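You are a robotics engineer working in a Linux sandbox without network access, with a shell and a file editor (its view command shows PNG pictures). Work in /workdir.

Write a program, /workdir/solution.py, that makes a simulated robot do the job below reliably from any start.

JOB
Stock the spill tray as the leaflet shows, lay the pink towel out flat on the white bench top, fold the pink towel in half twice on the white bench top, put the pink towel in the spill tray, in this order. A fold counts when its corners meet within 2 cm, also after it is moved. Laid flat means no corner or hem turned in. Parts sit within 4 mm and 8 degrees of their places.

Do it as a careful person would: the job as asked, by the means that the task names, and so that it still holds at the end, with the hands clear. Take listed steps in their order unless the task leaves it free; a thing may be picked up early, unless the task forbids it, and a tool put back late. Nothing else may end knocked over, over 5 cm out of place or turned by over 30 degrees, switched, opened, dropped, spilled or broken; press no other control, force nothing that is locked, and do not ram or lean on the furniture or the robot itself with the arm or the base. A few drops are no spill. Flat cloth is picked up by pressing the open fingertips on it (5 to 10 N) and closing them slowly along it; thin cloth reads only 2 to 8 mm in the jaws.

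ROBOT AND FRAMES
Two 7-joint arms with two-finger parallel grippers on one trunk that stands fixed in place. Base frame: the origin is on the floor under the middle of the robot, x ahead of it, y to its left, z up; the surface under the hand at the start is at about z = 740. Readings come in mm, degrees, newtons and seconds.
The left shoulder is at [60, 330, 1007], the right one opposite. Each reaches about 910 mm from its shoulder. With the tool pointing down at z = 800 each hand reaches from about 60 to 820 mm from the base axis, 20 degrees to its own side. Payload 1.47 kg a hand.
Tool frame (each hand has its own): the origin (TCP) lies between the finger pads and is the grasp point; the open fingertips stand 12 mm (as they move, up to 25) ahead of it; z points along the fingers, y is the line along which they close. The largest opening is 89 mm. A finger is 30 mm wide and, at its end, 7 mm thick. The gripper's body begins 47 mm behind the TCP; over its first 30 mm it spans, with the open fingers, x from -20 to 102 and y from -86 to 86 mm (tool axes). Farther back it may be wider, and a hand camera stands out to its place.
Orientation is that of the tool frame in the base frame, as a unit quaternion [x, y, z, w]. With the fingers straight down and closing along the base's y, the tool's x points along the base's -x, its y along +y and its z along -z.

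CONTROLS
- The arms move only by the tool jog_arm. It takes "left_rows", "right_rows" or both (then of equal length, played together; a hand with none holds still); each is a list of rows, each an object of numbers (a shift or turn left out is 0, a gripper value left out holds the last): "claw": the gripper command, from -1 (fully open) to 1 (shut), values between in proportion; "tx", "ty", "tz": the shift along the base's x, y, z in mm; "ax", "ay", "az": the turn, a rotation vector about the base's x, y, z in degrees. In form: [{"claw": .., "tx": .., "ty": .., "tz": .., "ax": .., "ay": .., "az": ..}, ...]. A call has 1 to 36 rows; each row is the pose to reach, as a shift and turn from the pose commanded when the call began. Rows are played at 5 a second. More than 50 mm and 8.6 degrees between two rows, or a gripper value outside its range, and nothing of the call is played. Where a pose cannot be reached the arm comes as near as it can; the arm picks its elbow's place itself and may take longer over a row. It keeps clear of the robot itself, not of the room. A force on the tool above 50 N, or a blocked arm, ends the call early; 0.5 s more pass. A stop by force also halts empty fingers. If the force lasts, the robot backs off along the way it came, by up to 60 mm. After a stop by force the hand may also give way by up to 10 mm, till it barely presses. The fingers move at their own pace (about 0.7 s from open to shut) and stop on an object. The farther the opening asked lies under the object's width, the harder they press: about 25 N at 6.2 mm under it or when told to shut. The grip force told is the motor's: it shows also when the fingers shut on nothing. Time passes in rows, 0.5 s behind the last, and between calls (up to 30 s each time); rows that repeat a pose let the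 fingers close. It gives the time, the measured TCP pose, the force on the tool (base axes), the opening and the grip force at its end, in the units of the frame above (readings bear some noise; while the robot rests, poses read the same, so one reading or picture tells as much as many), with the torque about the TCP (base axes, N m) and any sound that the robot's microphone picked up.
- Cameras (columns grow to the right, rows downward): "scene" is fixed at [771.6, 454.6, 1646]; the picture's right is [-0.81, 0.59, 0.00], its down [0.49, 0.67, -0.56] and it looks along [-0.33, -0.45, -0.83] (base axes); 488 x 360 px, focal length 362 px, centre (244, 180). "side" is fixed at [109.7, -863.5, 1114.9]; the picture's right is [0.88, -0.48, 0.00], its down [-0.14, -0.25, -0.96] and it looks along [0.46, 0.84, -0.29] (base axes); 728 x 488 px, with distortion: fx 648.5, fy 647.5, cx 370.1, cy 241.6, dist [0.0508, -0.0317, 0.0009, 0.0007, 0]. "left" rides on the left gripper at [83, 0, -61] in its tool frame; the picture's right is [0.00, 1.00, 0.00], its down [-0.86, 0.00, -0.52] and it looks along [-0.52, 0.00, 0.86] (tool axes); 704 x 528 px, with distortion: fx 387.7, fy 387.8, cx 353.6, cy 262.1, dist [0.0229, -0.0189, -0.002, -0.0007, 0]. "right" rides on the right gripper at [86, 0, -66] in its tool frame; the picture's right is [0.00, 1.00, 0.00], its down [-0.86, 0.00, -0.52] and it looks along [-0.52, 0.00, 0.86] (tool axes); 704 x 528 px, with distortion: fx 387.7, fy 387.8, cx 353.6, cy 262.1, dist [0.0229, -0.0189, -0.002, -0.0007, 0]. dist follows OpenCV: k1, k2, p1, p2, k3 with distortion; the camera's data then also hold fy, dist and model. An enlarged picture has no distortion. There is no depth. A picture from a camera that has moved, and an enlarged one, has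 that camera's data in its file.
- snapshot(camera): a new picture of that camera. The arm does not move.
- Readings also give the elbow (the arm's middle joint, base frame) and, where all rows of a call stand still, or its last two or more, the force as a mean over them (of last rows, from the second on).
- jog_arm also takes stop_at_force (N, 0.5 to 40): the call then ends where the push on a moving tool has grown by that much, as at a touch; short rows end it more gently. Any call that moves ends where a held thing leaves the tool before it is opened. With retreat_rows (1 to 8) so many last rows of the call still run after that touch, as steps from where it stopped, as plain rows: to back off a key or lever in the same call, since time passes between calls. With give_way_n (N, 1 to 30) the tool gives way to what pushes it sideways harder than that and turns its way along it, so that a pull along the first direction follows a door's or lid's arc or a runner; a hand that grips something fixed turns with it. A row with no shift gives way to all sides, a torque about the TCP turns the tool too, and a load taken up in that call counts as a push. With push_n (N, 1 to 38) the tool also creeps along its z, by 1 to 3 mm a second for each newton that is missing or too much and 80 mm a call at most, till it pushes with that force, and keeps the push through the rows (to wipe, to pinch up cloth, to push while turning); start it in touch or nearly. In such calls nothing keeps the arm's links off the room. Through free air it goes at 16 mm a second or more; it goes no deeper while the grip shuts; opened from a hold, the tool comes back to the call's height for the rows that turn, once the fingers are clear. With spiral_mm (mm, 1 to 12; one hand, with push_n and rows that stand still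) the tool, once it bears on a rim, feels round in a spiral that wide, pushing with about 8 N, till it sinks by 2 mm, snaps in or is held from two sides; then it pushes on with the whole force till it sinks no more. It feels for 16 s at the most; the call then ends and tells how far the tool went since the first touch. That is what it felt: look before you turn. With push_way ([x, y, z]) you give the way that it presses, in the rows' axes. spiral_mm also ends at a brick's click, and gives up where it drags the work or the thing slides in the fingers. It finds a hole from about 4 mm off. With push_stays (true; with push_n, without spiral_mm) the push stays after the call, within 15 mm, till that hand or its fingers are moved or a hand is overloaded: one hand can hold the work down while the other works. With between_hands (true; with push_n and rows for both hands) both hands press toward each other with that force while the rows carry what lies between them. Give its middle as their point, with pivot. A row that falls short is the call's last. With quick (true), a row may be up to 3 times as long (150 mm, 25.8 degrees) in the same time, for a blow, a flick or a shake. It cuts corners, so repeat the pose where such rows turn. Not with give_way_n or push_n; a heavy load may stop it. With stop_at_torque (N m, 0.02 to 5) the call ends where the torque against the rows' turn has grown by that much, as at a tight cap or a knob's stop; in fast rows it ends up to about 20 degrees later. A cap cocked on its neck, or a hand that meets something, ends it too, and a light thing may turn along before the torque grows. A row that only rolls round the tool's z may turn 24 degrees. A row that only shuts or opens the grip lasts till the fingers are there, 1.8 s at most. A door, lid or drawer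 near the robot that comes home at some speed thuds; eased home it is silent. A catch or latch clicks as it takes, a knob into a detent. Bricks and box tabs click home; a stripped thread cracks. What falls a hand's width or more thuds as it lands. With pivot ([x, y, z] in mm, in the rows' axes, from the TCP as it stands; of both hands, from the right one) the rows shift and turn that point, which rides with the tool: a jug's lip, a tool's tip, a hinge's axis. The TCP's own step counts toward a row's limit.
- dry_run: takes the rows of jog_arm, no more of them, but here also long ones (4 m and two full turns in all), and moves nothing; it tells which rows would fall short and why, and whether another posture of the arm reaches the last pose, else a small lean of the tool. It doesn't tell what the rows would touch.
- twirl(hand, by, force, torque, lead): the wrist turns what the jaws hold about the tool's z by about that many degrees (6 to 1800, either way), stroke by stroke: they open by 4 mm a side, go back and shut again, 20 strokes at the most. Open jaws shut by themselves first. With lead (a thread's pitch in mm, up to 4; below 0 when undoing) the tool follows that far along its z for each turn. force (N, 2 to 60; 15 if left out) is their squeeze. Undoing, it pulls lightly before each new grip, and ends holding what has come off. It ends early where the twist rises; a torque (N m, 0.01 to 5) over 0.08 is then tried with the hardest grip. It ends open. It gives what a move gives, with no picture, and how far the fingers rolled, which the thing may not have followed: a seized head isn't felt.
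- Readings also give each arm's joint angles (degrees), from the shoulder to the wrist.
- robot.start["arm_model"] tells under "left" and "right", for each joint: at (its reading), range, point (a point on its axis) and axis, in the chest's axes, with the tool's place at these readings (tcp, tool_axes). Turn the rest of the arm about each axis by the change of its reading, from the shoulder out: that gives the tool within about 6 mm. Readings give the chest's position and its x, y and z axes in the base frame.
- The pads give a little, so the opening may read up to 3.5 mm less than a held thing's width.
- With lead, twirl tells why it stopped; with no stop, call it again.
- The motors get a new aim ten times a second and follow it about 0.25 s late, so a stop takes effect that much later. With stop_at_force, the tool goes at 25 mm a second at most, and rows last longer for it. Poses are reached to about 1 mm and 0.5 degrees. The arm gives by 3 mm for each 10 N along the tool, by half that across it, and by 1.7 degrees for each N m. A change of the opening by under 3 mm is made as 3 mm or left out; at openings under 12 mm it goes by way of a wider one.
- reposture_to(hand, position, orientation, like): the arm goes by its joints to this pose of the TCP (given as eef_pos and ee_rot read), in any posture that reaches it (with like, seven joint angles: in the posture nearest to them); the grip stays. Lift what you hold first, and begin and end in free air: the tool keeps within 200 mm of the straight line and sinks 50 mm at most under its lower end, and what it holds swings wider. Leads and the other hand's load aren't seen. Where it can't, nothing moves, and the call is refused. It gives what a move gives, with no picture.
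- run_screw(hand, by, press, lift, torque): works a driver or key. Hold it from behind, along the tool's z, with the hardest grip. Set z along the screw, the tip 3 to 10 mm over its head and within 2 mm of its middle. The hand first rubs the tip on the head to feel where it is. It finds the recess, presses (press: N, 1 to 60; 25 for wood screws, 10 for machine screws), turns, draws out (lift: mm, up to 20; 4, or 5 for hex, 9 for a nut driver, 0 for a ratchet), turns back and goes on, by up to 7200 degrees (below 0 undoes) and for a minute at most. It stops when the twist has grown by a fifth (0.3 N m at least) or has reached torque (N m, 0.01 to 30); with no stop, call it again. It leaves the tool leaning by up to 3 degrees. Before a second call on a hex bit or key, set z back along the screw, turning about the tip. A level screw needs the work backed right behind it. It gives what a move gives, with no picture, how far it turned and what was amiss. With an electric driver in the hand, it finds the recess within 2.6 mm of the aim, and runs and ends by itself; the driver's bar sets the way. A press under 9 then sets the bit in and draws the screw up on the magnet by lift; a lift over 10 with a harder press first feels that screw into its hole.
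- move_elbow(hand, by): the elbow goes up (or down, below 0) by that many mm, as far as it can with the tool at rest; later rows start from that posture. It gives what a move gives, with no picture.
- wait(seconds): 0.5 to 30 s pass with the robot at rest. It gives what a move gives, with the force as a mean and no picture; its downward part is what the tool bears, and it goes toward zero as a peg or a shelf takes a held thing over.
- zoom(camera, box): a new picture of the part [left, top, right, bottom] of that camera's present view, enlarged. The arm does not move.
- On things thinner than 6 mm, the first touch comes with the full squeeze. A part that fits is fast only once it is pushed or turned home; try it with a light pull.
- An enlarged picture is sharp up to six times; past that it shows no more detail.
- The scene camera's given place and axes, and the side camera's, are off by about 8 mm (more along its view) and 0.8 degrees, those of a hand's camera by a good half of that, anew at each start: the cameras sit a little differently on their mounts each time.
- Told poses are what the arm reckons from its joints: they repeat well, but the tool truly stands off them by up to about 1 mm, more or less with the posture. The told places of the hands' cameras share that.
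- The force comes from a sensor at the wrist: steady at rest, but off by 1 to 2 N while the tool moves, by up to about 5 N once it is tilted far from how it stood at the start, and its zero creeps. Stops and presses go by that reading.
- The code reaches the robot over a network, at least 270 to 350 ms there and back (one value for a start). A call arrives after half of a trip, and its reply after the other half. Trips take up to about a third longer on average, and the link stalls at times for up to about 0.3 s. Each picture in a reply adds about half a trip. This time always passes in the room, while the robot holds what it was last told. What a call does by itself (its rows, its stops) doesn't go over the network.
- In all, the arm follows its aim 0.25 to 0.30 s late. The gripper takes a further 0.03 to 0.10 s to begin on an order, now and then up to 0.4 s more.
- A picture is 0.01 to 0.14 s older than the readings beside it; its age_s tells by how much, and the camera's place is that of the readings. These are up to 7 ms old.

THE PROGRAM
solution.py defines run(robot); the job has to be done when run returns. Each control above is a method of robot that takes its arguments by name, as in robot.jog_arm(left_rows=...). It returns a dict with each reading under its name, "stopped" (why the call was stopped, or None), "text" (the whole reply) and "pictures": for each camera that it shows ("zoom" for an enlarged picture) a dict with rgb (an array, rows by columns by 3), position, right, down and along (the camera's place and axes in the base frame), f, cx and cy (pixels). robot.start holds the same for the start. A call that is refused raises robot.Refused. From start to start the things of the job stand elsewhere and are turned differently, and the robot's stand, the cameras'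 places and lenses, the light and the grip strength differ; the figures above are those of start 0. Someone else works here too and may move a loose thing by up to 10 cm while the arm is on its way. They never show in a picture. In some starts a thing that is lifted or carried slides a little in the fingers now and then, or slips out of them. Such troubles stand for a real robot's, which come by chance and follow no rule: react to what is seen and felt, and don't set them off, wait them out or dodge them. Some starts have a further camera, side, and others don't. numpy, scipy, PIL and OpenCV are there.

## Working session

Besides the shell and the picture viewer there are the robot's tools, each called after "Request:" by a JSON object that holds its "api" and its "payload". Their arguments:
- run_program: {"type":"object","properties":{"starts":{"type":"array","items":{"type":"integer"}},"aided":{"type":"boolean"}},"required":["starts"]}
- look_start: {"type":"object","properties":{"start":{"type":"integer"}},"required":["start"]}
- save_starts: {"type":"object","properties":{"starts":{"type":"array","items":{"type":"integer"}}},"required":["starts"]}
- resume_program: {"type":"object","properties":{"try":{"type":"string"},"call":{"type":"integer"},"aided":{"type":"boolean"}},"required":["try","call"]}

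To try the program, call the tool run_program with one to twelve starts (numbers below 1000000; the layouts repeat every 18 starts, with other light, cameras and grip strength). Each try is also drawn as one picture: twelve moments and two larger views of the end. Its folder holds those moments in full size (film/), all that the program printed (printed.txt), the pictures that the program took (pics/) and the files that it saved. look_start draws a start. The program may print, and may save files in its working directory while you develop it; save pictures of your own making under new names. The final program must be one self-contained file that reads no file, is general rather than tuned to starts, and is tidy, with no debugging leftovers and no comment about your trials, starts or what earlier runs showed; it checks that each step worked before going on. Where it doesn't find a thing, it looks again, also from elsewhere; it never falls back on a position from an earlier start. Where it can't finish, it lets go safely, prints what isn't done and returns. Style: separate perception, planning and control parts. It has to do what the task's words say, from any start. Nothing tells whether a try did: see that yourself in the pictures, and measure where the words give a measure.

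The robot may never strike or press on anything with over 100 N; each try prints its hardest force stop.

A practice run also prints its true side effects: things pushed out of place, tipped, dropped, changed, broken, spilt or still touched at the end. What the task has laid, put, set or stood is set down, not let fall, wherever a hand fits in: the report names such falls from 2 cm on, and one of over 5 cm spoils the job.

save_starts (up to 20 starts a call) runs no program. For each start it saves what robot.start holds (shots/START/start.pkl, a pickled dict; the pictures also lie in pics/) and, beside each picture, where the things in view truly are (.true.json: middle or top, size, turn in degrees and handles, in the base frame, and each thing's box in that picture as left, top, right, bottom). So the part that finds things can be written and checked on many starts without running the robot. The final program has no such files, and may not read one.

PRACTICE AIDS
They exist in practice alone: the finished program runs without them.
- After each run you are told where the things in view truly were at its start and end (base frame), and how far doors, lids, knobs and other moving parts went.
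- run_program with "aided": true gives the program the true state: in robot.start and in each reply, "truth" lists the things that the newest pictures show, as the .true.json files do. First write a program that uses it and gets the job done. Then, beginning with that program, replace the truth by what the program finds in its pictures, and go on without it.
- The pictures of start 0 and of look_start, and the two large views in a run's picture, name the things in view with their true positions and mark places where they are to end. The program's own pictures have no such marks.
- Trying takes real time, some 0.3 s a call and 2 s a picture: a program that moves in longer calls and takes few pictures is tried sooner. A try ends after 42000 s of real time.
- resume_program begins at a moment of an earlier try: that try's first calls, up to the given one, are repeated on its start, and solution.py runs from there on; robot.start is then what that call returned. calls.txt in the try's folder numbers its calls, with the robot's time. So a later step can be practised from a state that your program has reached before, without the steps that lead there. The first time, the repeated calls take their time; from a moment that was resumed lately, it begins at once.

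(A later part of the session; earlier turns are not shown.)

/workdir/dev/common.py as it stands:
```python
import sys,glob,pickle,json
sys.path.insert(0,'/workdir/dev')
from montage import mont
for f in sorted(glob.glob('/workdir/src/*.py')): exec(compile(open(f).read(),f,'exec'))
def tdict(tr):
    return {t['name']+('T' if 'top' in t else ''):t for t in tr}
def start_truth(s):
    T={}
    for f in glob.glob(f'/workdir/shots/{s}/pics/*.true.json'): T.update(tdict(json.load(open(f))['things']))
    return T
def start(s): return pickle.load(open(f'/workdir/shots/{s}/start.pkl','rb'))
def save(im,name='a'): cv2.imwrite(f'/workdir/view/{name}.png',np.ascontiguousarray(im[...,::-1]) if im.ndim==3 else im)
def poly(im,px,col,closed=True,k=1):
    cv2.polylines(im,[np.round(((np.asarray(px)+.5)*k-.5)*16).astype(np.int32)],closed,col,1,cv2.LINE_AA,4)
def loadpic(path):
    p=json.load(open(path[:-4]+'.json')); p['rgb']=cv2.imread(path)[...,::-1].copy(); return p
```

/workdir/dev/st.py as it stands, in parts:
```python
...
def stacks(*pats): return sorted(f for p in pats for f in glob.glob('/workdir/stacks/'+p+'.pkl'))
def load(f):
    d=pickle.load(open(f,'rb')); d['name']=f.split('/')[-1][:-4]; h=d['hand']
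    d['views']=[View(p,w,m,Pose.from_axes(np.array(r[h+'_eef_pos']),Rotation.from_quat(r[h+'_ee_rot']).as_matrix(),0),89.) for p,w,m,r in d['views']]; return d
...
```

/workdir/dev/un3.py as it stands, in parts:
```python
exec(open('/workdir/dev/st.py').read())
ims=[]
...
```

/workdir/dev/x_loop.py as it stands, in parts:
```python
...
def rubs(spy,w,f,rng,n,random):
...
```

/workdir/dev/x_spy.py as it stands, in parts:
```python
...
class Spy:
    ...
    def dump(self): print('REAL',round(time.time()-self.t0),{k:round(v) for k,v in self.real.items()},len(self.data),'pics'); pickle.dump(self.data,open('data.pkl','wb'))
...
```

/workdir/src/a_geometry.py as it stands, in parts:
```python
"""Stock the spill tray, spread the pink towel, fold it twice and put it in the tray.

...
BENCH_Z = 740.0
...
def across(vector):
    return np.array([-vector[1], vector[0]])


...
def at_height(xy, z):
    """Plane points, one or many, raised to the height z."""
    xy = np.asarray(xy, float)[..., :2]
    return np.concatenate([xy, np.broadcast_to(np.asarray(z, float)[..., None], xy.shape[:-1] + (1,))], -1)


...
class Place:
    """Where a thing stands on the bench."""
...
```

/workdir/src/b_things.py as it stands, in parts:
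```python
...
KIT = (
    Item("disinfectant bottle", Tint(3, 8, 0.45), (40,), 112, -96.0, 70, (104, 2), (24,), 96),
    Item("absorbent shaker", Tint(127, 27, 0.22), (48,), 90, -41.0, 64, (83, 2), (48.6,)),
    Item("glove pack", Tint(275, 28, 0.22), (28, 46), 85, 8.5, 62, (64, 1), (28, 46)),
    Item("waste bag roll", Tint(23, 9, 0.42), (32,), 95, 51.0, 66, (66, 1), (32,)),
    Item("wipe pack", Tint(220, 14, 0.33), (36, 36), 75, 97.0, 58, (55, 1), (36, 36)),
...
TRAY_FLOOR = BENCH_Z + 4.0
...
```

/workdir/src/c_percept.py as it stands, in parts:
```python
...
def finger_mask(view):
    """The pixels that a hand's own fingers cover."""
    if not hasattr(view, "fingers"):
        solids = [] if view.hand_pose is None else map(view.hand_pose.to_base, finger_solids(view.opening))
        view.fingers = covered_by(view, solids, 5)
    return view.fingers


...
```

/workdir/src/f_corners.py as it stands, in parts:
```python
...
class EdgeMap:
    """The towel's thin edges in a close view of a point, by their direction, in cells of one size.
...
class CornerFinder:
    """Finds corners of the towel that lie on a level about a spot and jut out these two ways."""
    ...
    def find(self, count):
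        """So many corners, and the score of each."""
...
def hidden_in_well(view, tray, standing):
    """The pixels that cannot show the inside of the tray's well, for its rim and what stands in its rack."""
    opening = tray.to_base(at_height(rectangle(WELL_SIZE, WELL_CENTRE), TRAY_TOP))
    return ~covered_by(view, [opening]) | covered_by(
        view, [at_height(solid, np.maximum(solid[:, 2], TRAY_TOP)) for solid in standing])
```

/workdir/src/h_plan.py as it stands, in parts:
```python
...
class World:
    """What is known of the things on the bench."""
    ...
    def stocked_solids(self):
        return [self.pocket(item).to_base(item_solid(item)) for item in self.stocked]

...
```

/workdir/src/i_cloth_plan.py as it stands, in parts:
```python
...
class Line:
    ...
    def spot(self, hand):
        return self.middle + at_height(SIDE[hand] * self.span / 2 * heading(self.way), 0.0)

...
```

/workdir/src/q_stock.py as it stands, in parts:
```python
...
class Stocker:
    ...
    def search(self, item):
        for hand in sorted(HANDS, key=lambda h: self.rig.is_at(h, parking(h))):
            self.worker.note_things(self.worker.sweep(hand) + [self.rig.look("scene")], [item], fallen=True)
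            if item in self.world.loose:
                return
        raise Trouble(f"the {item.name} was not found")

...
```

View /workdir/view/a.png

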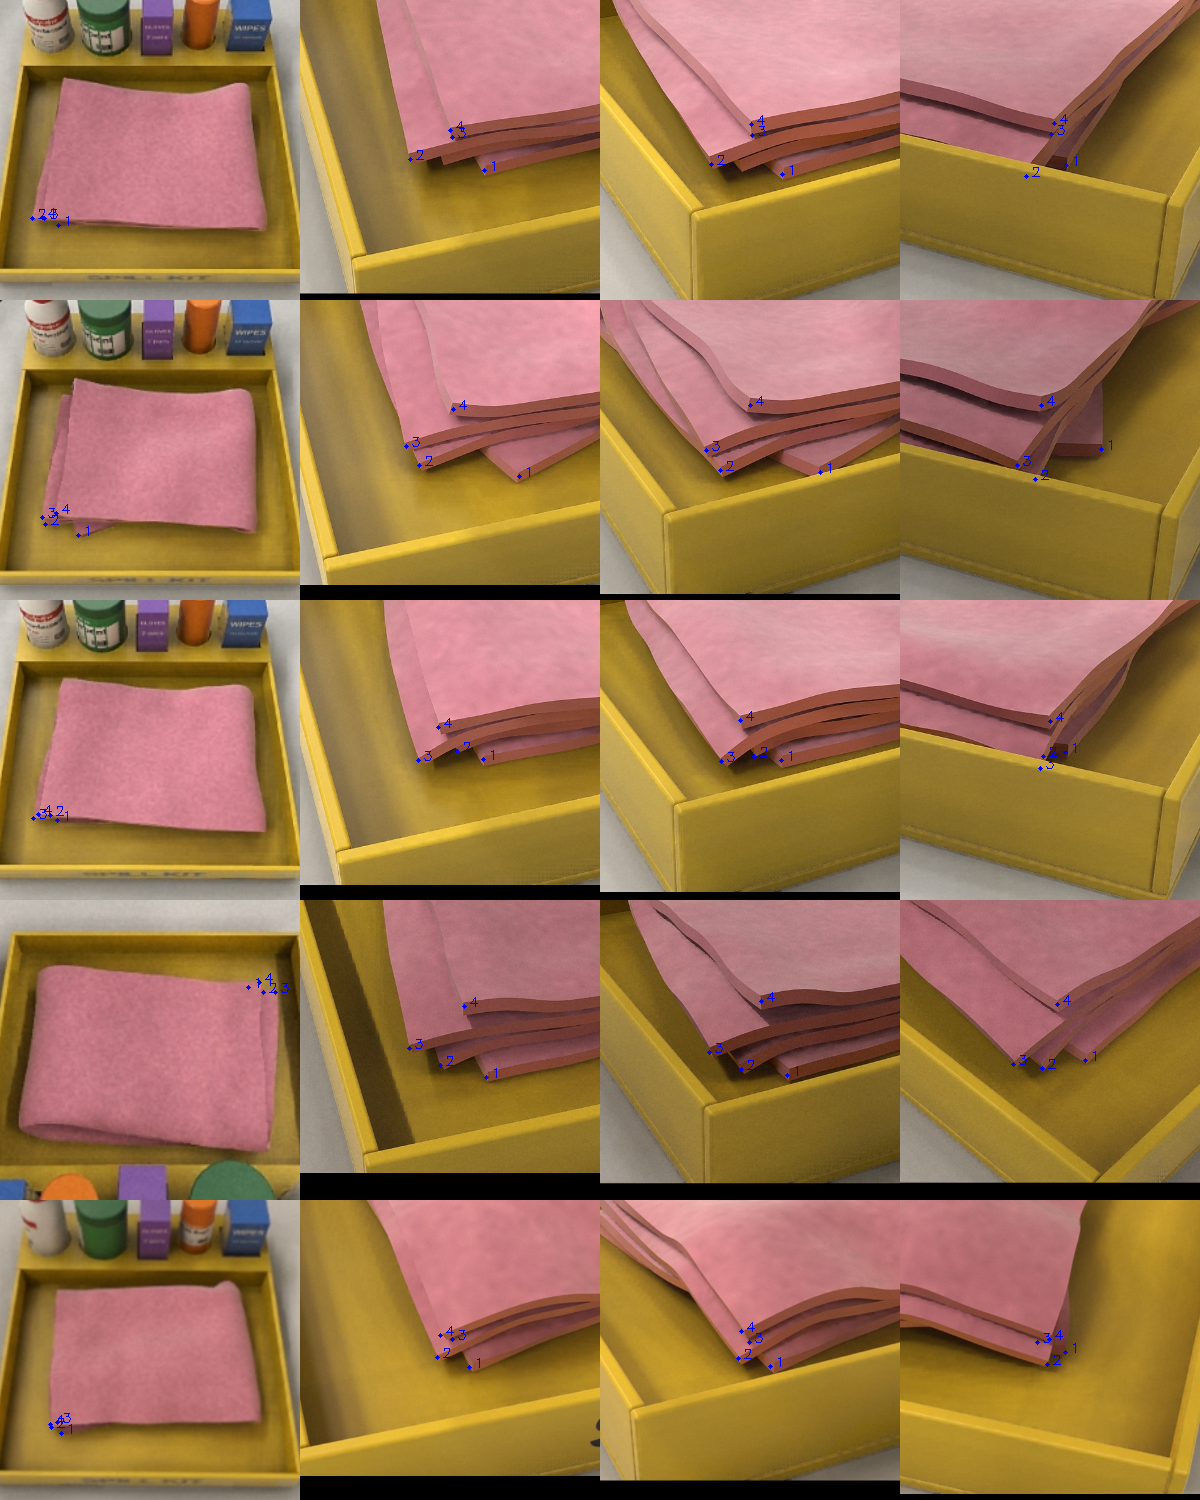

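```bash
cd /workdir && python3 - <<'E'
import glob,re,numpy as np
for f in sorted(glob.glob('runs/132_*/log.txt')):
    L=open(f).read().split('\n')
    for i,l in enumerate(L):
        if 'put_in_tray' in l and 'NO PLAN' not in l:
            blk=L[i-8:i]; g=lambda k:[x for x in blk if k in x][-1]
            try:
                b=np.array(eval(re.search(r'(\[\[.*\]\])',g('before release'))[1])); a=np.array(eval(re.search(r'(\[\[.*\]\])',g('after release'))[1]))
                print(f[14:17].strip('/'),re.search(r'REL (\[\[.*\]\])',g('GAP'))[1].replace(' ',''),re.search(r"'r': ([\d.]+)",g('take'))[1],'| held',str(b.tolist()).replace(' ',''),'| after',str(a.tolist()).replace(' ',''))
            except Exception as e: print(e)
E
grep -n "def \|^[A-Z_]* *=" dev/x_carry.py dev/x_carry_old.py dev/x_loop.py | cut -c1-220
```

```text
101 [[4,-2],[5,-5],[-9,-5]] 16.4 | held [[-30,38,39],[-43,46,61],[-64,55,65],[-103,41,65]] | after [[8,55,4],[13,50,9],[9,47,15],[-7,51,24]]
101 [[1,3],[1,1],[-12,-3]] 16.0 | held [[-29,44,51],[-52,59,56],[-58,53,69],[-118,41,52]] | after [[15,59,5],[17,57,11],[10,60,19],[-5,60,22]]
74 [[5,1],[4,2],[-6,3]] 16.1 | held [[-38,30,51],[-48,45,63],[-66,50,72],[-109,34,66]] | after [[8,50,4],[15,45,6],[9,46,15],[-4,46,28]]
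84 [[2,-2],[3,3],[-10,-2]] 18.2 | held [[-41,42,47],[-44,43,52],[-61,48,75],[-93,48,65]] | after [[3,57,4],[15,51,8],[7,59,18],[-6,60,23]]
84 [[3,1],[-7,6],[-15,0]] 15.7 | held [[-43,47,50],[-48,45,64],[-84,50,77],[-102,43,63]] | after [[-8,60,4],[7,54,7],[1,57,14],[-12,58,24]]
85 [[2,1],[3,-5],[-10,-2]] 15.6 | held [[-43,56,49],[-48,53,57],[-63,47,64],[-111,46,54]] | after [[-3,63,4],[10,57,8],[5,52,17],[-10,61,29]]
85 [[4,0],[3,1],[-6,-1]] 15.6 | held [[-33,47,37],[-46,50,51],[-59,46,66],[-111,37,65]] | after [[12,48,4],[14,49,9],[11,49,15],[-1,52,36]]
87 [[0,-6],[0,-8],[-12,-2]] 15.6 | held [[-17,29,40],[-48,48,63],[-61,48,73],[-112,55,53]] | after [[10,56,4],[8,52,11],[7,53,19],[-6,63,23]]
87 [[1,2],[3,1],[-12,2]] 14.7 | held [[-36,51,45],[-42,50,53],[-57,50,63],[-109,44,59]] | after [[1,57,4],[16,52,5],[19,48,12],[0,55,29]]
88 [[1,0],[-3,0],[-12,0]] 16.8 | held [[-41,45,54],[-46,46,60],[-69,50,74],[-104,44,61]] | after [[-3,61,4],[9,50,8],[4,51,15],[-6,53,29]]
88 [[0,-1],[0,4],[-6,-1]] 17.5 | held [[-41,35,58],[-49,36,57],[-62,51,69],[-115,37,62]] | after [[9,52,4],[12,45,10],[9,56,18],[-2,56,24]]
89 [[-2,4],[1,4],[-14,-2]] 16.0 | held [[-32,38,51],[-58,51,66],[-58,50,72],[-106,42,64]] | after [[13,56,5],[14,54,11],[13,55,17],[-5,56,21]]
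89 [[0,2],[1,2],[-15,-4]] 17.6 | held [[-41,47,51],[-47,49,64],[-53,48,68],[-100,51,59]] | after [[-6,58,4],[3,57,9],[-2,61,14],[-19,62,21]]
89 [[3,-2],[-3,1],[-13,3]] 15.7 | held [[-45,34,46],[-44,33,59],[-97,58,65],[-109,46,54]] | after [[8,58,4],[11,50,9],[3,53,15],[-12,59,24]]
94 [[3,6],[5,-1],[-8,-1]] 15.6 | held [[-43,44,51],[-50,50,66],[-68,51,68],[-109,39,60]] | after [[6,50,4],[21,50,7],[17,47,16],[1,50,28]]
94 [[1,1],[3,0],[-9,-1]] 15.2 | held [[-32,47,45],[-47,47,58],[-63,49,63],[-106,35,65]] | after [[-8,57,4],[16,45,6],[11,48,12],[-4,49,24]]
95 [[3,-2],[1,1],[-13,-2]] 16.8 | held [[-27,43,47],[-48,45,59],[-68,51,62],[-112,34,55]] | after [[8,55,4],[14,46,8],[9,51,14],[-5,52,31]]
96 [[4,4],[2,2],[-7,4]] 15.2 | held [[-29,37,27],[-39,43,49],[-69,43,75],[-100,46,67]] | after [[-9,47,4],[4,47,5],[1,47,15],[-5,51,28]]
97 [[0,1],[-5,-1],[-12,-3]] 16.6 | held [[-30,39,36],[-42,41,53],[-83,41,75],[-118,45,49]] | after [[11,54,4],[13,49,10],[0,52,21],[-8,56,25]]
dev/x_carry.py:1:def watch(spy,w,f,on=True):
dev/x_carry.py:5:    def let_go(sp,*a):
dev/x_carry.py:12:    def carry(*a):
dev/x_carry.py:16:def steps(f,n,folds=0,faces=None):
dev/x_carry.py:22:def pinches(spy,w,f,variants):
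dev/x_carry.py:35:def hang(spy,rig):
dev/x_carry.py:38:def bench_moves(spy,w,f,n,prep=lambda k:None):
dev/x_carry.py:48:def folds(f):
dev/x_carry.py:51:def set_scoop(G,lean,depth,end=None,op=62,up=None):
dev/x_carry.py:55:def set_lay(G,lean):
dev/x_carry.py:59:    def letting(steps):
dev/x_carry.py:64:def roof(spy,w,f,op=86,push=15,shut=0,along=False,back=0,side=0,lift=70,rpush=6,pics=False,wipe=(20,45),back_wipe=0):
dev/x_carry.py:80:def lay(spy,w,f,steps,along=False,off=(0,6),op=86,push=14,rpush=6,rop=86,drift=(0,0),pics=(),tray=True,stages=(),rows=14,lean=0):
dev/x_carry.py:94:    def show(t):
dev/x_carry.py:106:def intray(spy,w,f,end=180):
dev/x_carry.py:108:def rub(spy,w,f,at,moves,op=0,along=False,z=36):
dev/x_carry.py:118:HOOK=((-100,0,150),(-100,0,105),(-55,0,88),(-10,0,58),(25,0,30),(38,0,15))
dev/x_carry.py:119:def hook(spy,w,f,steps=HOOK,**k):
dev/x_carry.py:121:OPEN=((110,0,150),(110,0,95),(65,0,80),(20,0,55),(-15,0,30),(-28,0,15))
dev/x_carry.py:122:def openend(spy,w,f,steps=OPEN,**k):
dev/x_carry.py:124:def setdown(spy,w,f,steps,rels,end=180,aside=-25,pics=True,repeat=2):
dev/x_carry.py:128:    def P(a,u,l,o=0):
dev/x_carry.py:130:    def show(t):
dev/x_carry.py:137:def pick(spy,w,f,ahead=0,lane=44,op=76,lean=5,push=14,end=180,turn=0):
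dev/x_carry.py:146:def opening(a,u,l,drift=0.5,rise=(0,0,0,0,0,0,0,0),sign=1):
dev/x_carry.py:148:def picks(spy,w,f,variants,lane=44):
dev/x_carry.py:161:def slide(spy,w,f,v):
dev/x_carry_old.py:1:def leant(pose,way,along,side,z,lean,roll=0):
dev/x_carry_old.py:4:def carry_exp(spy,w,f,lay,lift=((0,0,25,8),(-12,0,70,24),(-35,0,130,30),(-35,0,180,30)),aside=-10,inset=26,opening=80,twist=0,finish=None,left=(),right=()):
dev/x_carry_old.py:11:    def st(tag,cams):
dev/x_carry_old.py:23:def tray_exp(spy,w,f,stops,flip=False):
dev/x_carry_old.py:29:    def st(tag):
dev/x_carry_old.py:37:def spine_exp(spy,w,f,lay,lift=((0,0,25,10),(-15,0,70,35),(-30,0,130,55)),aside=0,inset=58,opening=80,push=3.,left=(),end=-1,shift=0.5,press=9.):
dev/x_carry_old.py:43:    def st(tag,cams):
dev/x_carry_old.py:58:def tray2(spy,w,f,lay,lift=((0,0,25,8),(-12,0,70,24),(-35,0,130,30),(-35,0,180,30)),aside=-4,inset=26,opening=76,goal_aside=-8,finish=None,right=()):
dev/x_carry_old.py:64:    def st(tag,cams):
dev/x_carry_old.py:77:def jaw(yaw,u,P,o,lean):
dev/x_carry_old.py:81:def scoop(spy,w,hand,edge,u,yaw,d=14,phi=38,o0=62,level=BENCH_Z,st=None):
dev/x_carry_old.py:88:def scoop_exp(spy,w,f,lay,lift=((0,25,30),(-25,90,5),(-70,170,-25),(-70,200,-30)),hand='left',**k):
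dev/x_carry_old.py:91:    def st(tag,cams):
dev/x_loop.py:1:def record(spy,w,f,cloth,kind):
dev/x_loop.py:10:def rubs(spy,w,f,rng,n,random):
dev/x_loop.py:26:PAR={'n':0}
dev/x_loop.py:27:def cycle(spy,w,f,vary,seconds):
dev/x_loop.py:50:def run(robot):
```

```bash
cd /workdir && sed -n 108,117p dev/x_carry.py | cut -c1-260; sed -n 161,175p dev/x_carry.py | cut -c1-260; sed -n 10,25p dev/x_loop.py | cut -c1-260; grep -il "rub\|slide" runs/*/printed.txt runs/*/log.txt 2>/dev/null | cut -d/ -f2 | cut -d_ -f1 | uniq -c | tr '\n' ' '
```

```text
def rub(spy,w,f,at,moves,op=0,along=False,z=36):
    """press at a spot of the well (packet axes) and drag: moves = (push, ahead, aside)"""
    rig=w.rig; on=f.fold_faces; well=w.world.tray.to_base(WELL_CENTRE); sp=Spine(at_height(well,744),on,0); xy=well+at[0]*on+at[1]*across(on)
    yaw=min((wound('right',xy,bearing(on)+t+90*along) for t in(0,180)),key=lambda y:abs(y-middle_yaw('right',xy)))
    p=Pose(at_height(xy,744+z+fingertip_lead(op)),yaw); rig.move('right',p.shifted(50*UP),p,opening=op,speed=150)
    for push,a,b in moves:
        rig.press(['right'],[op]*8,push); v=a*on+b*across(on)
        rig.call('jog_arm',push_n=push,right_rows=[dict(tx=float(v[0]*s),ty=float(v[1]*s)) for s in np.linspace(0,1,9)[1:]])
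        print('   rub',push,a,b,spy.local({'right':sp}),round(rig.pose('right').pos[2]-744-fingertip_lead(op)),rig.force('right').round(1))
    rig.move('right',rig.pose('right').shifted(50*UP),speed=60); print('   up',spy.local({'right':sp}))
def slide(spy,w,f,v):
    H=f.hands; rig=w.rig; c=H.observe(2); ORDER[:]=ORDER or list(np.argsort(corners(spy)[:,2])); p=Pose(at_height(c.middle,740+24+12+6),wound('right',c.middle,180))
    H.approach({'right':p}); rig.move('right',p,speed=100); rig.press(['right'],[89]*6,4)
    rig.call('jog_arm',push_n=4,right_rows=[dict(tx=float(v[0]*s),ty=float(v[1]*s)) for s in np.linspace(0,1,13)[1:]]); H.leave(['right']); w.world.towel=w.world.towel+v
def rubs(spy,w,f,rng,n,random):
    rig=w.rig; way=-f.fold_faces; A=np.array([way,across(way)]).T; first=True
    for _ in range(n):
        c=corners(spy)[ORDER]; push=float(rng.choice([1.5,3,6,10])); inset=float(rng.choice([16,30,45]))
        v=c[0,:2]-c[1:,:2].mean(0) if push<3 else c[:3,:2].mean(0)-c[3,:2]
        v=14*(heading(bearing(way)+90*rng.integers(4)) if random else unit(v)); xy=c[3,:2]-inset*unit(way+across(way))
        if np.abs(c[:,:2]-c[0,:2]).max()>45 or outside_by(w.world.well,np.array([xy,xy+v])).max()>-22: print('  no rub'); return
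        yaw=min((wound('right',xy,bearing(way)+t) for t in(-45,135)),key=lambda y:abs(y-middle_yaw('right',xy)))
        p=Pose(at_height(xy,744+32+25),yaw)
        if not Room(w.world).fits({'right':[p.at_z(778),p.at_z(778).shifted(v)]},0.,gap=3): print('  no room to rub'); return
        if first: w.swing_over('right',p); first=False
        rig.move('right',p.shifted(40*UP),p,opening=0,speed=150); z0=rig.force('right')[2]; pn=max(push+z0,1)
        rig.press(['right'],[0]*14,pn); h=rig.pose('right').pos[2]-769
        rig.call('jog_arm',push_n=pn,right_rows=[dict(tx=float(v[0]*s),ty=float(v[1]*s)) for s in np.linspace(0,1,9)[1:]]); F=rig.force('right')
        rig.move('right',rig.pose('right').shifted(60*UP),speed=60); rig.look('right'); d=corners(spy)[ORDER]
        print('  RUB',dict(push=push,inset=inset,z0=round(float(z0),1),h=round(h),F=round(float(F[2]),1),v=(v@A).round().tolist(),before=((c[:,:2]-c[0,:2])@A).round().tolist(),moved=((d-c)[:,:2]@A).round().tolist(),z=[(x[:,2]-747).tolist() for x in(c,d)]))
      1 109       1 128      10 129 
```

```bash
cd /workdir && grep -h "RUB" runs/12[89]_*/log.txt runs/12[89]_*/printed.txt 2>/dev/null | python3 -c "
import sys,numpy as np
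R=[eval(l.split('RUB')[1]) for l in sys.stdin]
for r in sorted(R,key=lambda r:(r['push'],r['inset'])):
    f=lambda x:str(np.array(x).astype(int).tolist()).replace(' ','')
    print(r['push'],r['inset'],'h',r['h'],'v',f(r['v']),'bef',f(r['before'][1:]),'mov',f(r['moved']))
"; grep -h "rub\|   up" runs/109_*/printed.txt | cut -c1-150 | head -12
```

```text
1.5 16.0 h 24 v [-14,0] bef [[17,-26],[8,-9],[6,-5]] mov [[0,0],[0,0],[0,0],[-1,0]]
1.5 16.0 h 28 v [-13,6] bef [[23,-19],[12,0],[4,1]] mov [[0,0],[0,0],[0,0],[0,0]]
1.5 16.0 h 20 v [-14,0] bef [[6,-9],[6,-8],[2,-4]] mov [[0,0],[0,0],[-4,1],[-7,2]]
1.5 16.0 h 20 v [13,5] bef [[4,-7],[-10,2],[-21,-4]] mov [[0,0],[0,0],[0,0],[2,2]]
1.5 16.0 h 23 v [-5,13] bef [[9,-2],[6,-10],[-8,-9]] mov [[0,0],[0,0],[-1,0],[0,0]]
1.5 16.0 h 26 v [0,14] bef [[9,-7],[9,-2],[-1,1]] mov [[0,0],[0,0],[0,0],[0,0]]
1.5 16.0 h 20 v [10,-10] bef [[9,-7],[-1,6],[-14,7]] mov [[0,0],[3,-5],[6,-6],[9,-7]]
1.5 16.0 h 21 v [-2,14] bef [[14,-17],[1,-3],[-11,-5]] mov [[0,0],[0,1],[0,2],[-2,5]]
1.5 16.0 h 23 v [-12,8] bef [[23,-12],[25,-19],[19,-13]] mov [[0,0],[-1,0],[-1,0],[-3,1]]
1.5 16.0 h 25 v [11,9] bef [[2,5],[3,-14],[-21,-5]] mov [[2,-1],[1,4],[3,5],[5,6]]
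1.5 30.0 h 25 v [14,0] bef [[12,-5],[16,-15],[10,-9]] mov [[0,0],[0,0],[0,0],[0,0]]
1.5 30.0 h 22 v [-11,9] bef [[14,-6],[7,-6],[4,-7]] mov [[0,0],[0,0],[-1,0],[-8,6]]
1.5 30.0 h 21 v [-14,0] bef [[6,-9],[2,-7],[-5,-2]] mov [[0,0],[0,0],[-4,1],[-8,1]]
1.5 30.0 h 25 v [0,-14] bef [[11,-2],[13,-5],[0,9]] mov [[0,0],[0,0],[0,0],[1,-3]]
1.5 30.0 h 23 v [14,0] bef [[2,4],[-5,9],[-17,12]] mov [[0,0],[1,0],[2,-1],[9,0]]
1.5 30.0 h 21 v [-13,5] bef [[9,-8],[5,2],[-5,3]] mov [[0,0],[0,1],[-6,4],[-8,4]]
1.5 30.0 h 23 v [-14,4] bef [[10,0],[20,-5],[9,-5]] mov [[0,0],[0,0],[-1,0],[-2,1]]
1.5 30.0 h 24 v [4,14] bef [[4,-9],[1,-20],[-17,-18]] mov [[0,0],[0,0],[0,1],[1,3]]
1.5 30.0 h 25 v [0,14] bef [[7,-10],[4,-2],[5,-5]] mov [[0,0],[0,0],[0,5],[0,7]]
1.5 30.0 h 23 v [-1,-14] bef [[6,-1],[2,15],[-7,17]] mov [[-1,0],[0,-3],[0,-2],[1,-5]]
1.5 30.0 h 20 v [-14,0] bef [[17,-19],[7,-2],[-2,7]] mov [[0,0],[0,0],[-6,2],[-7,1]]
1.5 30.0 h 22 v [0,-14] bef [[22,-12],[24,-18],[17,-11]] mov [[0,0],[1,0],[1,0],[1,-4]]
1.5 30.0 h 22 v [-9,11] bef [[8,-2],[18,-18],[2,-14]] mov [[0,0],[0,0],[-1,0],[-4,5]]
1.5 30.0 h 22 v [0,-14] bef [[10,-4],[19,-18],[6,-6]] mov [[0,0],[2,-3],[1,-4],[3,-6]]
1.5 30.0 h 24 v [7,12] bef [[8,-7],[-1,-7],[-16,-3]] mov [[0,0],[0,0],[0,0],[1,1]]
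1.5 30.0 h 22 v [-12,7] bef [[22,-9],[37,-25],[19,-12]] mov [[0,0],[-2,0],[-3,2],[-5,3]]
1.5 45.0 h 21 v [0,-14] bef [[8,-31],[7,-9],[7,1]] mov [[0,0],[0,-6],[1,-7],[1,-10]]
1.5 45.0 h 20 v [13,4] bef [[2,-7],[-13,2],[-26,-5]] mov [[0,0],[2,-1],[3,0],[5,1]]
1.5 45.0 h 23 v [-12,6] bef [[10,-2],[9,-3],[2,-6]] mov [[0,0],[0,0],[-1,0],[-5,4]]
1.5 45.0 h 22 v [-13,6] bef [[10,-2],[8,-3],[-3,-2]] mov [[0,0],[-4,3],[-4,3],[-7,4]]
1.5 45.0 h 22 v [0,-14] bef [[6,1],[4,0],[-10,2]] mov [[0,0],[0,-1],[0,-2],[3,-5]]
1.5 45.0 h 22 v [-1,14] bef [[9,-7],[6,-22],[-10,-18]] mov [[-1,-1],[0,1],[-1,3],[1,7]]
1.5 45.0 h 21 v [-6,-13] bef [[11,-3],[4,15],[3,25]] mov [[0,-1],[0,-4],[0,-2],[0,-6]]
1.5 45.0 h 23 v [-14,0] bef [[23,-32],[9,-10],[8,-9]] mov [[0,0],[0,-1],[-1,0],[0,-1]]
1.5 45.0 h 27 v [14,0] bef [[15,-5],[12,4],[-1,7]] mov [[0,0],[0,0],[0,0],[1,0]]
1.5 45.0 h 22 v [-14,0] bef [[-9,1],[17,-13],[5,-3]] mov [[0,0],[1,0],[0,0],[0,0]]
1.5 45.0 h 23 v [14,0] bef [[14,-14],[12,-19],[8,-16]] mov [[0,0],[0,0],[1,0],[0,1]]
1.5 45.0 h 24 v [0,-14] bef [[19,-7],[35,-19],[13,5]] mov [[0,0],[0,0],[0,0],[1,-2]]
2.0 30.0 h 20 v [-12,7] bef [[22,-13],[21,-14],[14,-9]] mov [[0,0],[-4,3],[-5,5],[-8,6]]
3.0 16.0 h 15 v [0,-14] bef [[21,-9],[20,-6],[17,-1]] mov [[0,-1],[0,-4],[0,-5],[1,-8]]
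3.0 16.0 h 14 v [-14,0] bef [[12,-12],[13,-5],[8,-3]] mov [[0,0],[-1,1],[-4,1],[-6,2]]
3.0 16.0 h 14 v [0,14] bef [[13,-5],[11,-19],[8,-8]] mov [[0,0],[0,0],[1,3],[-1,11]]
3.0 16.0 h 15 v [9,-10] bef [[16,-12],[-3,4],[-3,6]] mov [[0,0],[7,-9],[8,-8],[8,-8]]
3.0 16.0 h 16 v [0,14] bef [[24,-23],[9,-1],[9,3]] mov [[0,0],[0,-1],[-1,1],[-1,6]]
3.0 16.0 h 12 v [0,14] bef [[13,-11],[6,12],[7,20]] mov [[0,0],[0,0],[0,1],[0,9]]
3.0 16.0 h 14 v [0,-14] bef [[24,-34],[14,-10],[17,-11]] mov [[0,-1],[0,-10],[3,-10],[2,-10]]
3.0 16.0 h 15 v [0,14] bef [[12,-12],[15,-21],[3,-6]] mov [[0,0],[0,-1],[0,2],[-1,13]]
3.0 16.0 h 21 v [0,-14] bef [[8,-5],[4,7],[6,4]] mov [[0,0],[0,-1],[1,-4],[-1,-5]]
3.0 16.0 h 14 v [-14,2] bef [[-2,-1],[25,-17],[16,-8]] mov [[0,0],[-5,1],[-4,3],[-3,3]]
3.0 16.0 h 15 v [14,0] bef [[-8,0],[17,-13],[5,-3]] mov [[0,0],[0,0],[6,-2],[9,1]]
3.0 30.0 h 14 v [7,-12] bef [[14,-19],[3,-2],[0,2]] mov [[1,-1],[4,-8],[6,-8],[7,-8]]
3.0 30.0 h 16 v [12,-7] bef [[5,-16],[-15,3],[-29,11]] mov [[0,0],[3,-4],[6,-5],[14,-7]]
3.0 30.0 h 22 v [6,13] bef [[14,-8],[14,-5],[9,-5]] mov [[0,0],[0,0],[0,1],[1,4]]
3.0 30.0 h 18 v [-14,0] bef [[14,-12],[14,-5],[6,-4]] mov [[0,0],[-4,0],[-7,1],[-8,1]]
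3.0 30.0 h 16 v [14,0] bef [[11,-12],[8,-3],[-2,-2]] mov [[0,0],[1,0],[5,-2],[10,0]]
3.0 30.0 h 15 v [14,0] bef [[7,-4],[4,-9],[-12,-4]] mov [[0,0],[5,-2],[8,-1],[9,0]]
3.0 30.0 h 15 v [0,14] bef [[13,-5],[16,-11],[2,7]] mov [[0,0],[0,1],[0,2],[-4,12]]
3.0 30.0 h 16 v [0,14] bef [[13,-4],[16,-9],[-2,19]] mov [[0,0],[0,0],[0,8],[-1,8]]
3.0 30.0 h 14 v [0,-14] bef [[13,-10],[4,16],[5,27]] mov [[0,-1],[0,-2],[2,-5],[2,-8]]
3.0 30.0 h 17 v [13,4] bef [[12,-7],[12,-16],[-5,-12]] mov [[0,0],[0,-1],[3,0],[9,4]]
3.0 30.0 h 22 v [14,-2] bef [[11,-3],[3,5],[-2,1]] mov [[0,0],[0,0],[1,0],[7,-1]]
3.0 30.0 h 22 v [11,9] bef [[5,-7],[-1,3],[0,-2]] mov [[0,0],[4,2],[6,4],[6,6]]
3.0 30.0 h 19 v [14,-2] bef [[9,-3],[8,-2],[-9,0]] mov [[0,0],[3,-2],[4,-1],[6,0]]
3.0 30.0 h 17 v [14,3] bef [[8,-2],[17,-18],[-2,-9]] mov [[0,0],[4,0],[6,-1],[11,2]]
3.0 30.0 h 18 v [14,0] bef [[6,15],[16,-2],[10,7]] mov [[0,0],[0,1],[0,-1],[3,0]]
3.0 30.0 h 15 v [0,14] bef [[20,-9],[34,-23],[15,-9]] mov [[0,0],[-1,2],[1,4],[-1,14]]
3.0 45.0 h 16 v [13,5] bef [[3,-5],[4,-16],[-11,-11]] mov [[0,0],[9,4],[10,4],[12,3]]
3.0 45.0 h 16 v [14,0] bef [[6,-9],[-2,-6],[-13,-1]] mov [[0,0],[1,0],[8,-1],[13,-1]]
3.0 45.0 h 16 v [0,14] bef [[11,-2],[13,-5],[1,6]] mov [[0,0],[0,1],[0,6],[-2,14]]
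3.0 45.0 h 15 v [0,14] bef [[14,-6],[16,-12],[4,-4]] mov [[1,1],[0,1],[0,1],[-2,13]]
3.0 45.0 h 16 v [0,14] bef [[9,-4],[22,-16],[11,-19]] mov [[-1,1],[0,5],[-2,12],[-2,15]]
3.0 45.0 h 16 v [11,9] bef [[10,0],[20,-5],[7,-4]] mov [[0,0],[0,1],[0,2],[7,9]]
3.0 45.0 h 15 v [0,14] bef [[12,-10],[5,10],[6,14]] mov [[0,0],[1,0],[-1,6],[-1,13]]
3.0 45.0 h 16 v [9,-10] bef [[19,-27],[0,0],[-2,0]] mov [[0,0],[4,-5],[9,-10],[10,-9]]
3.0 45.0 h 18 v [13,4] bef [[4,-9],[2,-18],[-16,-15]] mov [[0,0],[8,2],[10,2],[11,3]]
3.0 45.0 h 17 v [0,-14] bef [[13,-7],[15,-11],[2,4]] mov [[0,0],[-1,-5],[1,-10],[1,-11]]
3.0 45.0 h 21 v [-14,0] bef [[18,-7],[18,0],[6,5]] mov [[0,-1],[-3,1],[-6,3],[-7,1]]
3.0 45.0 h 16 v [14,-3] bef [[11,-15],[-9,2],[-24,0]] mov [[1,1],[4,-1],[11,-4],[14,-4]]
3.0 45.0 h 16 v [0,14] bef [[17,-19],[1,0],[-9,8]] mov [[0,0],[0,0],[0,8],[-1,11]]
3.0 45.0 h 15 v [-14,0] bef [[14,-14],[13,-19],[8,-15]] mov [[0,0],[-3,0],[-6,1],[-8,1]]
3.0 45.0 h 17 v [14,-1] bef [[1,10],[5,-7],[-18,3]] mov [[0,0],[4,1],[5,0],[8,-1]]
4.0 45.0 h 13 v [14,-1] bef [[8,-7],[3,-8],[-11,-4]] mov [[0,0],[7,-3],[10,-4],[12,-3]]
6.0 16.0 h 9 v [8,-11] bef [[10,-13],[-3,2],[-5,7]] mov [[1,-1],[5,-8],[6,-6],[6,-6]]
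6.0 16.0 h 9 v [14,0] bef [[17,-26],[8,-9],[5,-5]] mov [[-1,1],[2,-1],[10,0],[10,1]]
6.0 16.0 h 10 v [0,14] bef [[21,-10],[21,-10],[19,-7]] mov [[0,0],[0,1],[-1,4],[-1,7]]
6.0 16.0 h 11 v [13,5] bef [[9,-2],[5,-10],[-8,-9]] mov [[0,-1],[2,0],[7,3],[10,4]]
6.0 16.0 h 11 v [0,14] bef [[11,-1],[12,-6],[2,-4]] mov [[0,1],[0,0],[1,2],[-2,14]]
6.0 16.0 h 10 v [-14,0] bef [[13,-5],[12,-16],[7,4]] mov [[0,0],[-7,1],[-6,0],[-6,4]]
6.0 16.0 h 12 v [14,0] bef [[2,-3],[-3,-8],[-23,-4]] mov [[0,0],[5,-2],[7,-2],[11,-1]]
6.0 16.0 h 10 v [12,-8] bef [[9,-8],[-9,8],[-13,9]] mov [[1,-1],[7,-5],[7,-5],[10,-4]]
6.0 16.0 h 9 v [14,0] bef [[23,-33],[8,-10],[7,-10]] mov [[0,-1],[1,-2],[5,-1],[9,-1]]
6.0 16.0 h 13 v [14,-1] bef [[7,-3],[3,0],[-20,1]] mov [[0,0],[1,0],[4,-2],[11,-1]]
6.0 16.0 h 10 v [0,-14] bef [[13,-5],[13,10],[10,9]] mov [[0,-3],[0,-8],[0,-6],[0,-5]]
6.0 16.0 h 10 v [-14,0] bef [[13,-10],[13,7],[10,7]] mov [[-5,1],[-6,1],[-2,2],[-4,3]]
6.0 16.0 h 10 v [13,-6] bef [[-3,-1],[20,-14],[4,-4]] mov [[0,0],[1,0],[5,-3],[13,-4]]
6.0 30.0 h 11 v [13,6] bef [[12,-1],[13,-12],[1,-8]] mov [[1,0],[1,0],[2,3],[9,7]]
6.0 30.0 h 11 v [0,-14] bef [[12,-1],[15,-9],[9,-1]] mov [[0,0],[0,-4],[1,-5],[1,-7]]
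6.0 30.0 h 12 v [6,13] bef [[12,-9],[5,-10],[0,-18]] mov [[-1,0],[1,3],[1,4],[3,11]]
6.0 30.0 h 12 v [14,-2] bef [[5,-9],[0,-7],[-14,-3]] mov [[0,0],[1,0],[6,-1],[11,-1]]
6.0 30.0 h 12 v [0,-14] bef [[5,-7],[-8,2],[-15,-2]] mov [[0,0],[-1,-4],[-2,-6],[0,-8]]
6.0 30.0 h 12 v [0,14] bef [[6,0],[4,-2],[-7,-3]] mov [[0,0],[-1,5],[0,8],[-2,13]]
6.0 30.0 h 14 v [-14,0] bef [[12,-9],[12,-5],[8,-3]] mov [[0,0],[-3,2],[-3,3],[-9,4]]
6.0 30.0 h 11 v [0,14] bef [[23,-24],[9,1],[8,9]] mov [[-1,0],[0,1],[0,2],[-2,12]]
6.0 30.0 h 12 v [13,5] bef [[17,-7],[15,-12],[-2,-11]] mov [[0,0],[6,-1],[9,0],[11,1]]
6.0 30.0 h 11 v [1,-14] bef [[11,-5],[4,14],[3,21]] mov [[0,0],[1,-5],[1,-4],[3,-7]]
6.0 30.0 h 14 v [-12,-6] bef [[11,-3],[4,5],[5,0]] mov [[0,1],[-7,-2],[-6,-1],[-6,-2]]
6.0 30.0 h 12 v [14,3] bef [[13,-2],[23,-19],[9,-7]] mov [[0,1],[2,0],[4,0],[6,1]]
6.0 30.0 h 12 v [14,-4] bef [[14,-9],[8,-10],[-4,-3]] mov [[0,0],[1,0],[1,0],[11,-3]]
6.0 30.0 h 13 v [14,-1] bef [[5,11],[10,-7],[-10,2]] mov [[3,-3],[3,0],[8,0],[10,1]]
6.0 30.0 h 12 v [0,14] bef [[6,16],[16,-3],[13,8]] mov [[-1,1],[-1,1],[0,5],[-2,12]]
6.0 30.0 h 12 v [13,5] bef [[12,-11],[21,-28],[-4,-19]] mov [[1,0],[8,1],[10,2],[10,5]]
6.0 45.0 h 12 v [13,-4] bef [[14,-6],[6,-6],[-3,-1]] mov [[0,0],[6,-3],[8,-3],[13,-5]]
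6.0 45.0 h 12 v [14,0] bef [[8,-31],[2,-10],[0,-1]] mov [[0,0],[0,0],[4,1],[7,2]]
6.0 45.0 h 12 v [14,1] bef [[4,-7],[-10,2],[-19,-3]] mov [[0,0],[1,1],[2,0],[4,1]]
6.0 45.0 h 12 v [-14,0] bef [[4,-11],[-9,-4],[-15,-10]] mov [[0,0],[-5,0],[-6,2],[-9,6]]
6.0 45.0 h 12 v [-14,0] bef [[-1,-10],[-15,-2],[-24,-5]] mov [[-1,0],[-3,1],[-6,1],[-7,2]]
6.0 45.0 h 14 v [9,11] bef [[14,-10],[13,-10],[4,-13]] mov [[0,0],[0,2],[1,5],[5,8]]
6.0 45.0 h 12 v [13,-5] bef [[12,-12],[6,-1],[-5,0]] mov [[0,0],[2,0],[8,-4],[11,-4]]
6.0 45.0 h 12 v [14,1] bef [[9,-5],[5,-18],[-1,-8]] mov [[0,0],[4,-1],[6,-1],[9,0]]
6.0 45.0 h 12 v [14,-1] bef [[12,-6],[12,-11],[-4,-5]] mov [[0,0],[2,0],[4,-1],[8,0]]
6.0 45.0 h 12 v [14,0] bef [[10,1],[19,-3],[14,5]] mov [[0,0],[3,-1],[7,-1],[9,0]]
6.0 45.0 h 12 v [9,-10] bef [[4,1],[-4,19],[-16,24]] mov [[0,0],[2,-2],[6,-4],[9,-7]]
6.0 45.0 h 12 v [13,-4] bef [[14,-16],[1,-1],[-13,0]] mov [[0,0],[3,-3],[7,-4],[13,-5]]
6.0 45.0 h 12 v [13,-6] bef [[18,-10],[19,-14],[11,-7]] mov [[1,0],[6,-3],[8,-5],[9,-6]]
6.0 45.0 h 12 v [-14,0] bef [[14,-2],[27,-20],[14,-7]] mov [[-1,0],[-5,-1],[-9,2],[-9,1]]
6.0 45.0 h 12 v [0,-14] bef [[12,-7],[20,-22],[9,-12]] mov [[0,-1],[0,-5],[1,-6],[1,-9]]
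6.0 45.0 h 11 v [-14,0] bef [[-7,0],[21,-14],[13,-5]] mov [[0,0],[-2,1],[-4,2],[-8,3]]
10.0 16.0 h 8 v [9,-10] bef [[7,-8],[-5,5],[-10,11]] mov [[2,-1],[5,-6],[4,-4],[7,-5]]
10.0 16.0 h 6 v [-14,0] bef [[20,-28],[19,-10],[16,-5]] mov [[-5,0],[-8,3],[-7,3],[-6,3]]
10.0 16.0 h 10 v [14,-1] bef [[0,-6],[-9,-5],[-23,-2]] mov [[0,0],[5,-2],[9,-2],[9,-1]]
10.0 16.0 h 9 v [11,-8] bef [[8,-20],[-9,-2],[-15,4]] mov [[0,0],[0,-6],[6,-4],[10,-6]]
10.0 16.0 h 9 v [0,14] bef [[8,-29],[4,-12],[1,-10]] mov [[0,1],[0,-1],[-1,3],[-1,10]]
10.0 16.0 h 10 v [13,5] bef [[6,-2],[1,-10],[-16,-11]] mov [[1,0],[4,0],[6,0],[9,2]]
10.0 16.0 h 9 v [-3,-14] bef [[14,-8],[14,-4],[10,-1]] mov [[0,-4],[-2,-5],[-2,-5],[-2,-6]]
10.0 16.0 h 10 v [14,2] bef [[9,-5],[5,-18],[-9,-10]] mov [[1,1],[1,1],[1,1],[8,2]]
10.0 16.0 h 8 v [-14,0] bef [[13,0],[27,-4],[23,5]] mov [[-7,0],[-7,1],[-5,1],[-3,0]]
10.0 16.0 h 10 v [0,14] bef [[17,-19],[8,-5],[0,-5]] mov [[-1,0],[-1,0],[-2,3],[-3,12]]
10.0 16.0 h 9 v [-14,0] bef [[23,-12],[25,-19],[17,-15]] mov [[-2,0],[-5,0],[-6,1],[-5,3]]
10.0 16.0 h 10 v [14,0] bef [[6,14],[15,-4],[-2,5]] mov [[0,-1],[0,0],[0,1],[11,1]]
10.0 16.0 h 9 v [14,2] bef [[20,-9],[30,-25],[5,-13]] mov [[0,0],[2,0],[7,1],[14,1]]
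10.0 30.0 h 11 v [14,-3] bef [[6,-9],[6,-8],[-3,-4]] mov [[0,0],[0,0],[0,0],[5,1]]
10.0 30.0 h 10 v [-14,0] bef [[5,5],[4,6],[-9,10]] mov [[-1,0],[-4,-1],[-10,3],[-9,2]]
10.0 30.0 h 10 v [-14,0] bef [[6,-5],[5,-16],[1,7]] mov [[-1,1],[0,0],[-2,2],[-7,2]]
10.0 30.0 h 10 v [11,-9] bef [[9,-13],[-15,14],[-22,16]] mov [[0,0],[3,-4],[8,-7],[11,-8]]
10.0 30.0 h 10 v [10,-9] bef [[11,-17],[-8,7],[-12,8]] mov [[1,0],[8,-11],[8,-8],[10,-9]]
10.0 30.0 h 12 v [0,14] bef [[12,-8],[15,-16],[4,-8]] mov [[0,0],[0,1],[0,4],[-2,13]]
10.0 30.0 h 12 v [0,-14] bef [[8,-6],[5,3],[5,-1]] mov [[0,-1],[0,-4],[0,-6],[0,-5]]
10.0 30.0 h 12 v [0,14] bef [[16,-7],[17,-6],[6,-3]] mov [[-2,1],[0,2],[-1,7],[-1,9]]
10.0 30.0 h 11 v [9,-10] bef [[7,-4],[3,13],[-5,12]] mov [[1,0],[2,-1],[3,-2],[6,-4]]
10.0 30.0 h 11 v [14,1] bef [[14,-8],[14,-13],[0,-8]] mov [[0,0],[4,-2],[5,-1],[11,0]]
10.0 30.0 h 10 v [14,0] bef [[20,-12],[21,-18],[15,-11]] mov [[0,0],[3,1],[10,-2],[12,0]]
10.0 30.0 h 11 v [12,-6] bef [[-4,-1],[16,-12],[-6,1]] mov [[0,0],[1,0],[4,-2],[10,-5]]
10.0 30.0 h 10 v [14,-2] bef [[8,-7],[-1,-7],[-15,-2]] mov [[1,0],[7,-2],[11,-3],[12,-1]]
10.0 45.0 h 9 v [11,-8] bef [[19,-16],[6,4],[-4,5]] mov [[1,-1],[5,-4],[7,-5],[9,-5]]
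10.0 45.0 h 9 v [10,-10] bef [[23,-19],[12,0],[4,1]] mov [[1,-1],[5,-7],[8,-7],[9,-8]]
10.0 45.0 h 9 v [14,0] bef [[27,-25],[19,-6],[12,-5]] mov [[1,0],[3,-2],[6,-1],[11,-1]]
10.0 45.0 h 11 v [14,0] bef [[20,-9],[14,-9],[10,-6]] mov [[2,0],[3,-1],[9,-1],[11,-1]]
10.0 45.0 h 11 v [9,-11] bef [[8,-26],[-3,-6],[-6,-2]] mov [[0,-1],[0,-4],[6,-8],[7,-9]]
10.0 45.0 h 10 v [0,-14] bef [[9,-7],[9,-2],[-1,1]] mov [[0,-1],[1,-1],[1,-3],[3,-7]]
10.0 45.0 h 11 v [14,0] bef [[12,1],[28,-2],[26,5]] mov [[1,0],[5,0],[10,-1],[10,-2]]
10.0 45.0 h 11 v [8,-11] bef [[22,-21],[5,-3],[5,-2]] mov [[1,-1],[3,-8],[6,-9],[7,-9]]
10.0 45.0 h 11 v [0,14] bef [[25,-28],[11,-11],[11,-10]] mov [[0,1],[-1,6],[-1,11],[-2,14]]
10.0 45.0 h 10 v [3,-14] bef [[7,1],[1,19],[-3,32]] mov [[-1,-2],[3,-6],[3,-6],[5,-8]]
10.0 45.0 h 12 v [14,-3] bef [[12,-5],[12,-3],[-3,0]] mov [[1,0],[6,-3],[7,-3],[10,-3]]
10.0 45.0 h 11 v [14,0] bef [[8,-5],[5,11],[0,8]] mov [[0,0],[5,0],[8,-1],[10,1]]
10.0 45.0 h 10 v [0,-14] bef [[15,-9],[9,-10],[7,-6]] mov [[1,-1],[1,-6],[3,-10],[2,-11]]
10.0 45.0 h 10 v [-14,0] bef [[19,-7],[35,-19],[14,2]] mov [[-3,0],[-10,2],[-10,4],[-9,1]]
14.0 45.0 h 10 v [14,-1] bef [[15,-10],[13,-12],[1,-7]] mov [[0,0],[7,-2],[8,-2],[13,-2]]
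```

```bash
cd /workdir && export OMP_NUM_THREADS=1 OPENBLAS_NUM_THREADS=1; grep -h "RUB" runs/12[89]_*/log.txt runs/12[89]_*/printed.txt 2>/dev/null > /tmp/rubs.txt; python3 - <<'E'
import numpy as np
np.set_printoptions(precision=2,suppress=True,linewidth=150)
R=[eval(l.split('RUB')[1]) for l in open('/tmp/rubs.txt')]; R=[r for r in R if r['push']>=3 and r['inset']>=30]
V=np.array([r['v'] for r in R]); X=np.c_[np.maximum(V,0),np.minimum(V,0)]; Y=np.array([r['moved'] for r in R]); Y=Y-Y[:,:1]
for k in (1,2,3):
    B=np.linalg.lstsq(X,Y[:,k],rcond=None)[0]; print(k+1,'fwd',B[0],'out',B[1],'back',B[2],'in',B[3],'sd',(Y[:,k]-X@B).std(0))
print(np.percentile([r['z0'] for r in R],[0,10,50,90,100]))
E
ls stacks | cut -d_ -f1,4 | sort | uniq -c | tr '\n' ' '
cat > dev/hid.py <<'E'
exec(open('/workdir/dev/st.py').read())
out=[]
for f in stacks('129_*','13*')[int(sys.argv[1])::2]:
    d=load(f); t=d['things'].get('spill tray'); tr=d['kind']=='tray'
    if len(d['views'])<4 or (tr and not t): continue
    if tr: w=World(Place(np.array(t['centre'][:2]),t['yaw']),None,378); w.stocked=list(KIT) if d['name'][:3]=='132' else []
    o=np.array([d['way'],across(d['way'])]); spot=at_height(d['xy'],TRAY_FLOOR if tr else BENCH_Z); point=spot+at_height(-8*o.sum(0),12)
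    maps=[EdgeMap(v,point,hidden_in_well(v,w.tray,w.stocked_solids()) if tr else finger_mask(v)) for v in d['views']]
    co,sc=CornerFinder(maps,spot,o).find(4); loc=lambda c:np.c_[(c-spot)[:,:2]@o.T,c[:,2]-spot[2]]
    out.append((d['name'],loc(co),sc,loc(d['true'])))
pickle.dump(out,open('/tmp/hid%s.pkl'%sys.argv[1],'wb'))
E
time (python3 dev/hid.py 0 & python3 dev/hid.py 1; wait)
python3 - <<'E'
import pickle,numpy as np
from scipy.spatial.distance import pdist,cdist
D=sum((pickle.load(open('/tmp/hid%d.pkl'%k,'rb')) for k in(0,1)),[])
for kind in('tray','bench'):
    print(kind,np.bincount([(s>11.7).sum() for n,c,s,t in D if kind in n]))
    rows=[]
    for n,c,s,t in D:
        k=c[s>11.7]
        if kind in n and 1<len(k) and pdist(k[:,:2]).max()<26:
            g,m=pdist(k[:,:2]).max(),pdist(t[:,:2]).max()
            if len(k)<4 or m-g>2: rows.append((len(k),int(k[:,2].max()),round(g),round(m),''.join(str(i+1) for i in np.flatnonzero(cdist(t,k).min(1)>3.5))))
    print(' '.join('n%d z%d %d>%d L%s;'%r for r in sorted(rows)))
E
```

```text
2 fwd [ 0.23 -0.03] out [0.01 0.12] back [ 0.25 -0.02] in [-0.03  0.32] sd [2.06 1.78]
3 fwd [ 0.43 -0.07] out [-0.02  0.4 ] back [ 0.41 -0.15] in [-0.1   0.45] sd [2.37 2.02]
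4 fwd [ 0.69 -0.05] out [-0.1   0.83] back [ 0.54 -0.15] in [-0.13  0.59] sd [1.98 1.85]
[-1.4  -0.9  -0.1   0.89  1.2 ]
     28 129_bench.pkl      58 129_strip.pkl      22 129_tray.pkl      22 129_tray2.pkl      32 132_bench.pkl      19 132_tray.pkl       1 rounds       1 rounds5       1 trayviews tray [ 0  0  0  8 55]
n3 z20 26>25 L1; n3 z28 8>13 L1; n3 z29 10>11 L3;
bench [ 0  0  0  6 54]
n3 z23 14>15 L2; n3 z25 12>12 L2; n3 z26 9>10 L2; n3 z28 13>12 L2; n3 z28 13>13 L1; n3 z29 19>19 L2;
real	1m51.419s
user	3m30.447s
sys	0m3.326s
```

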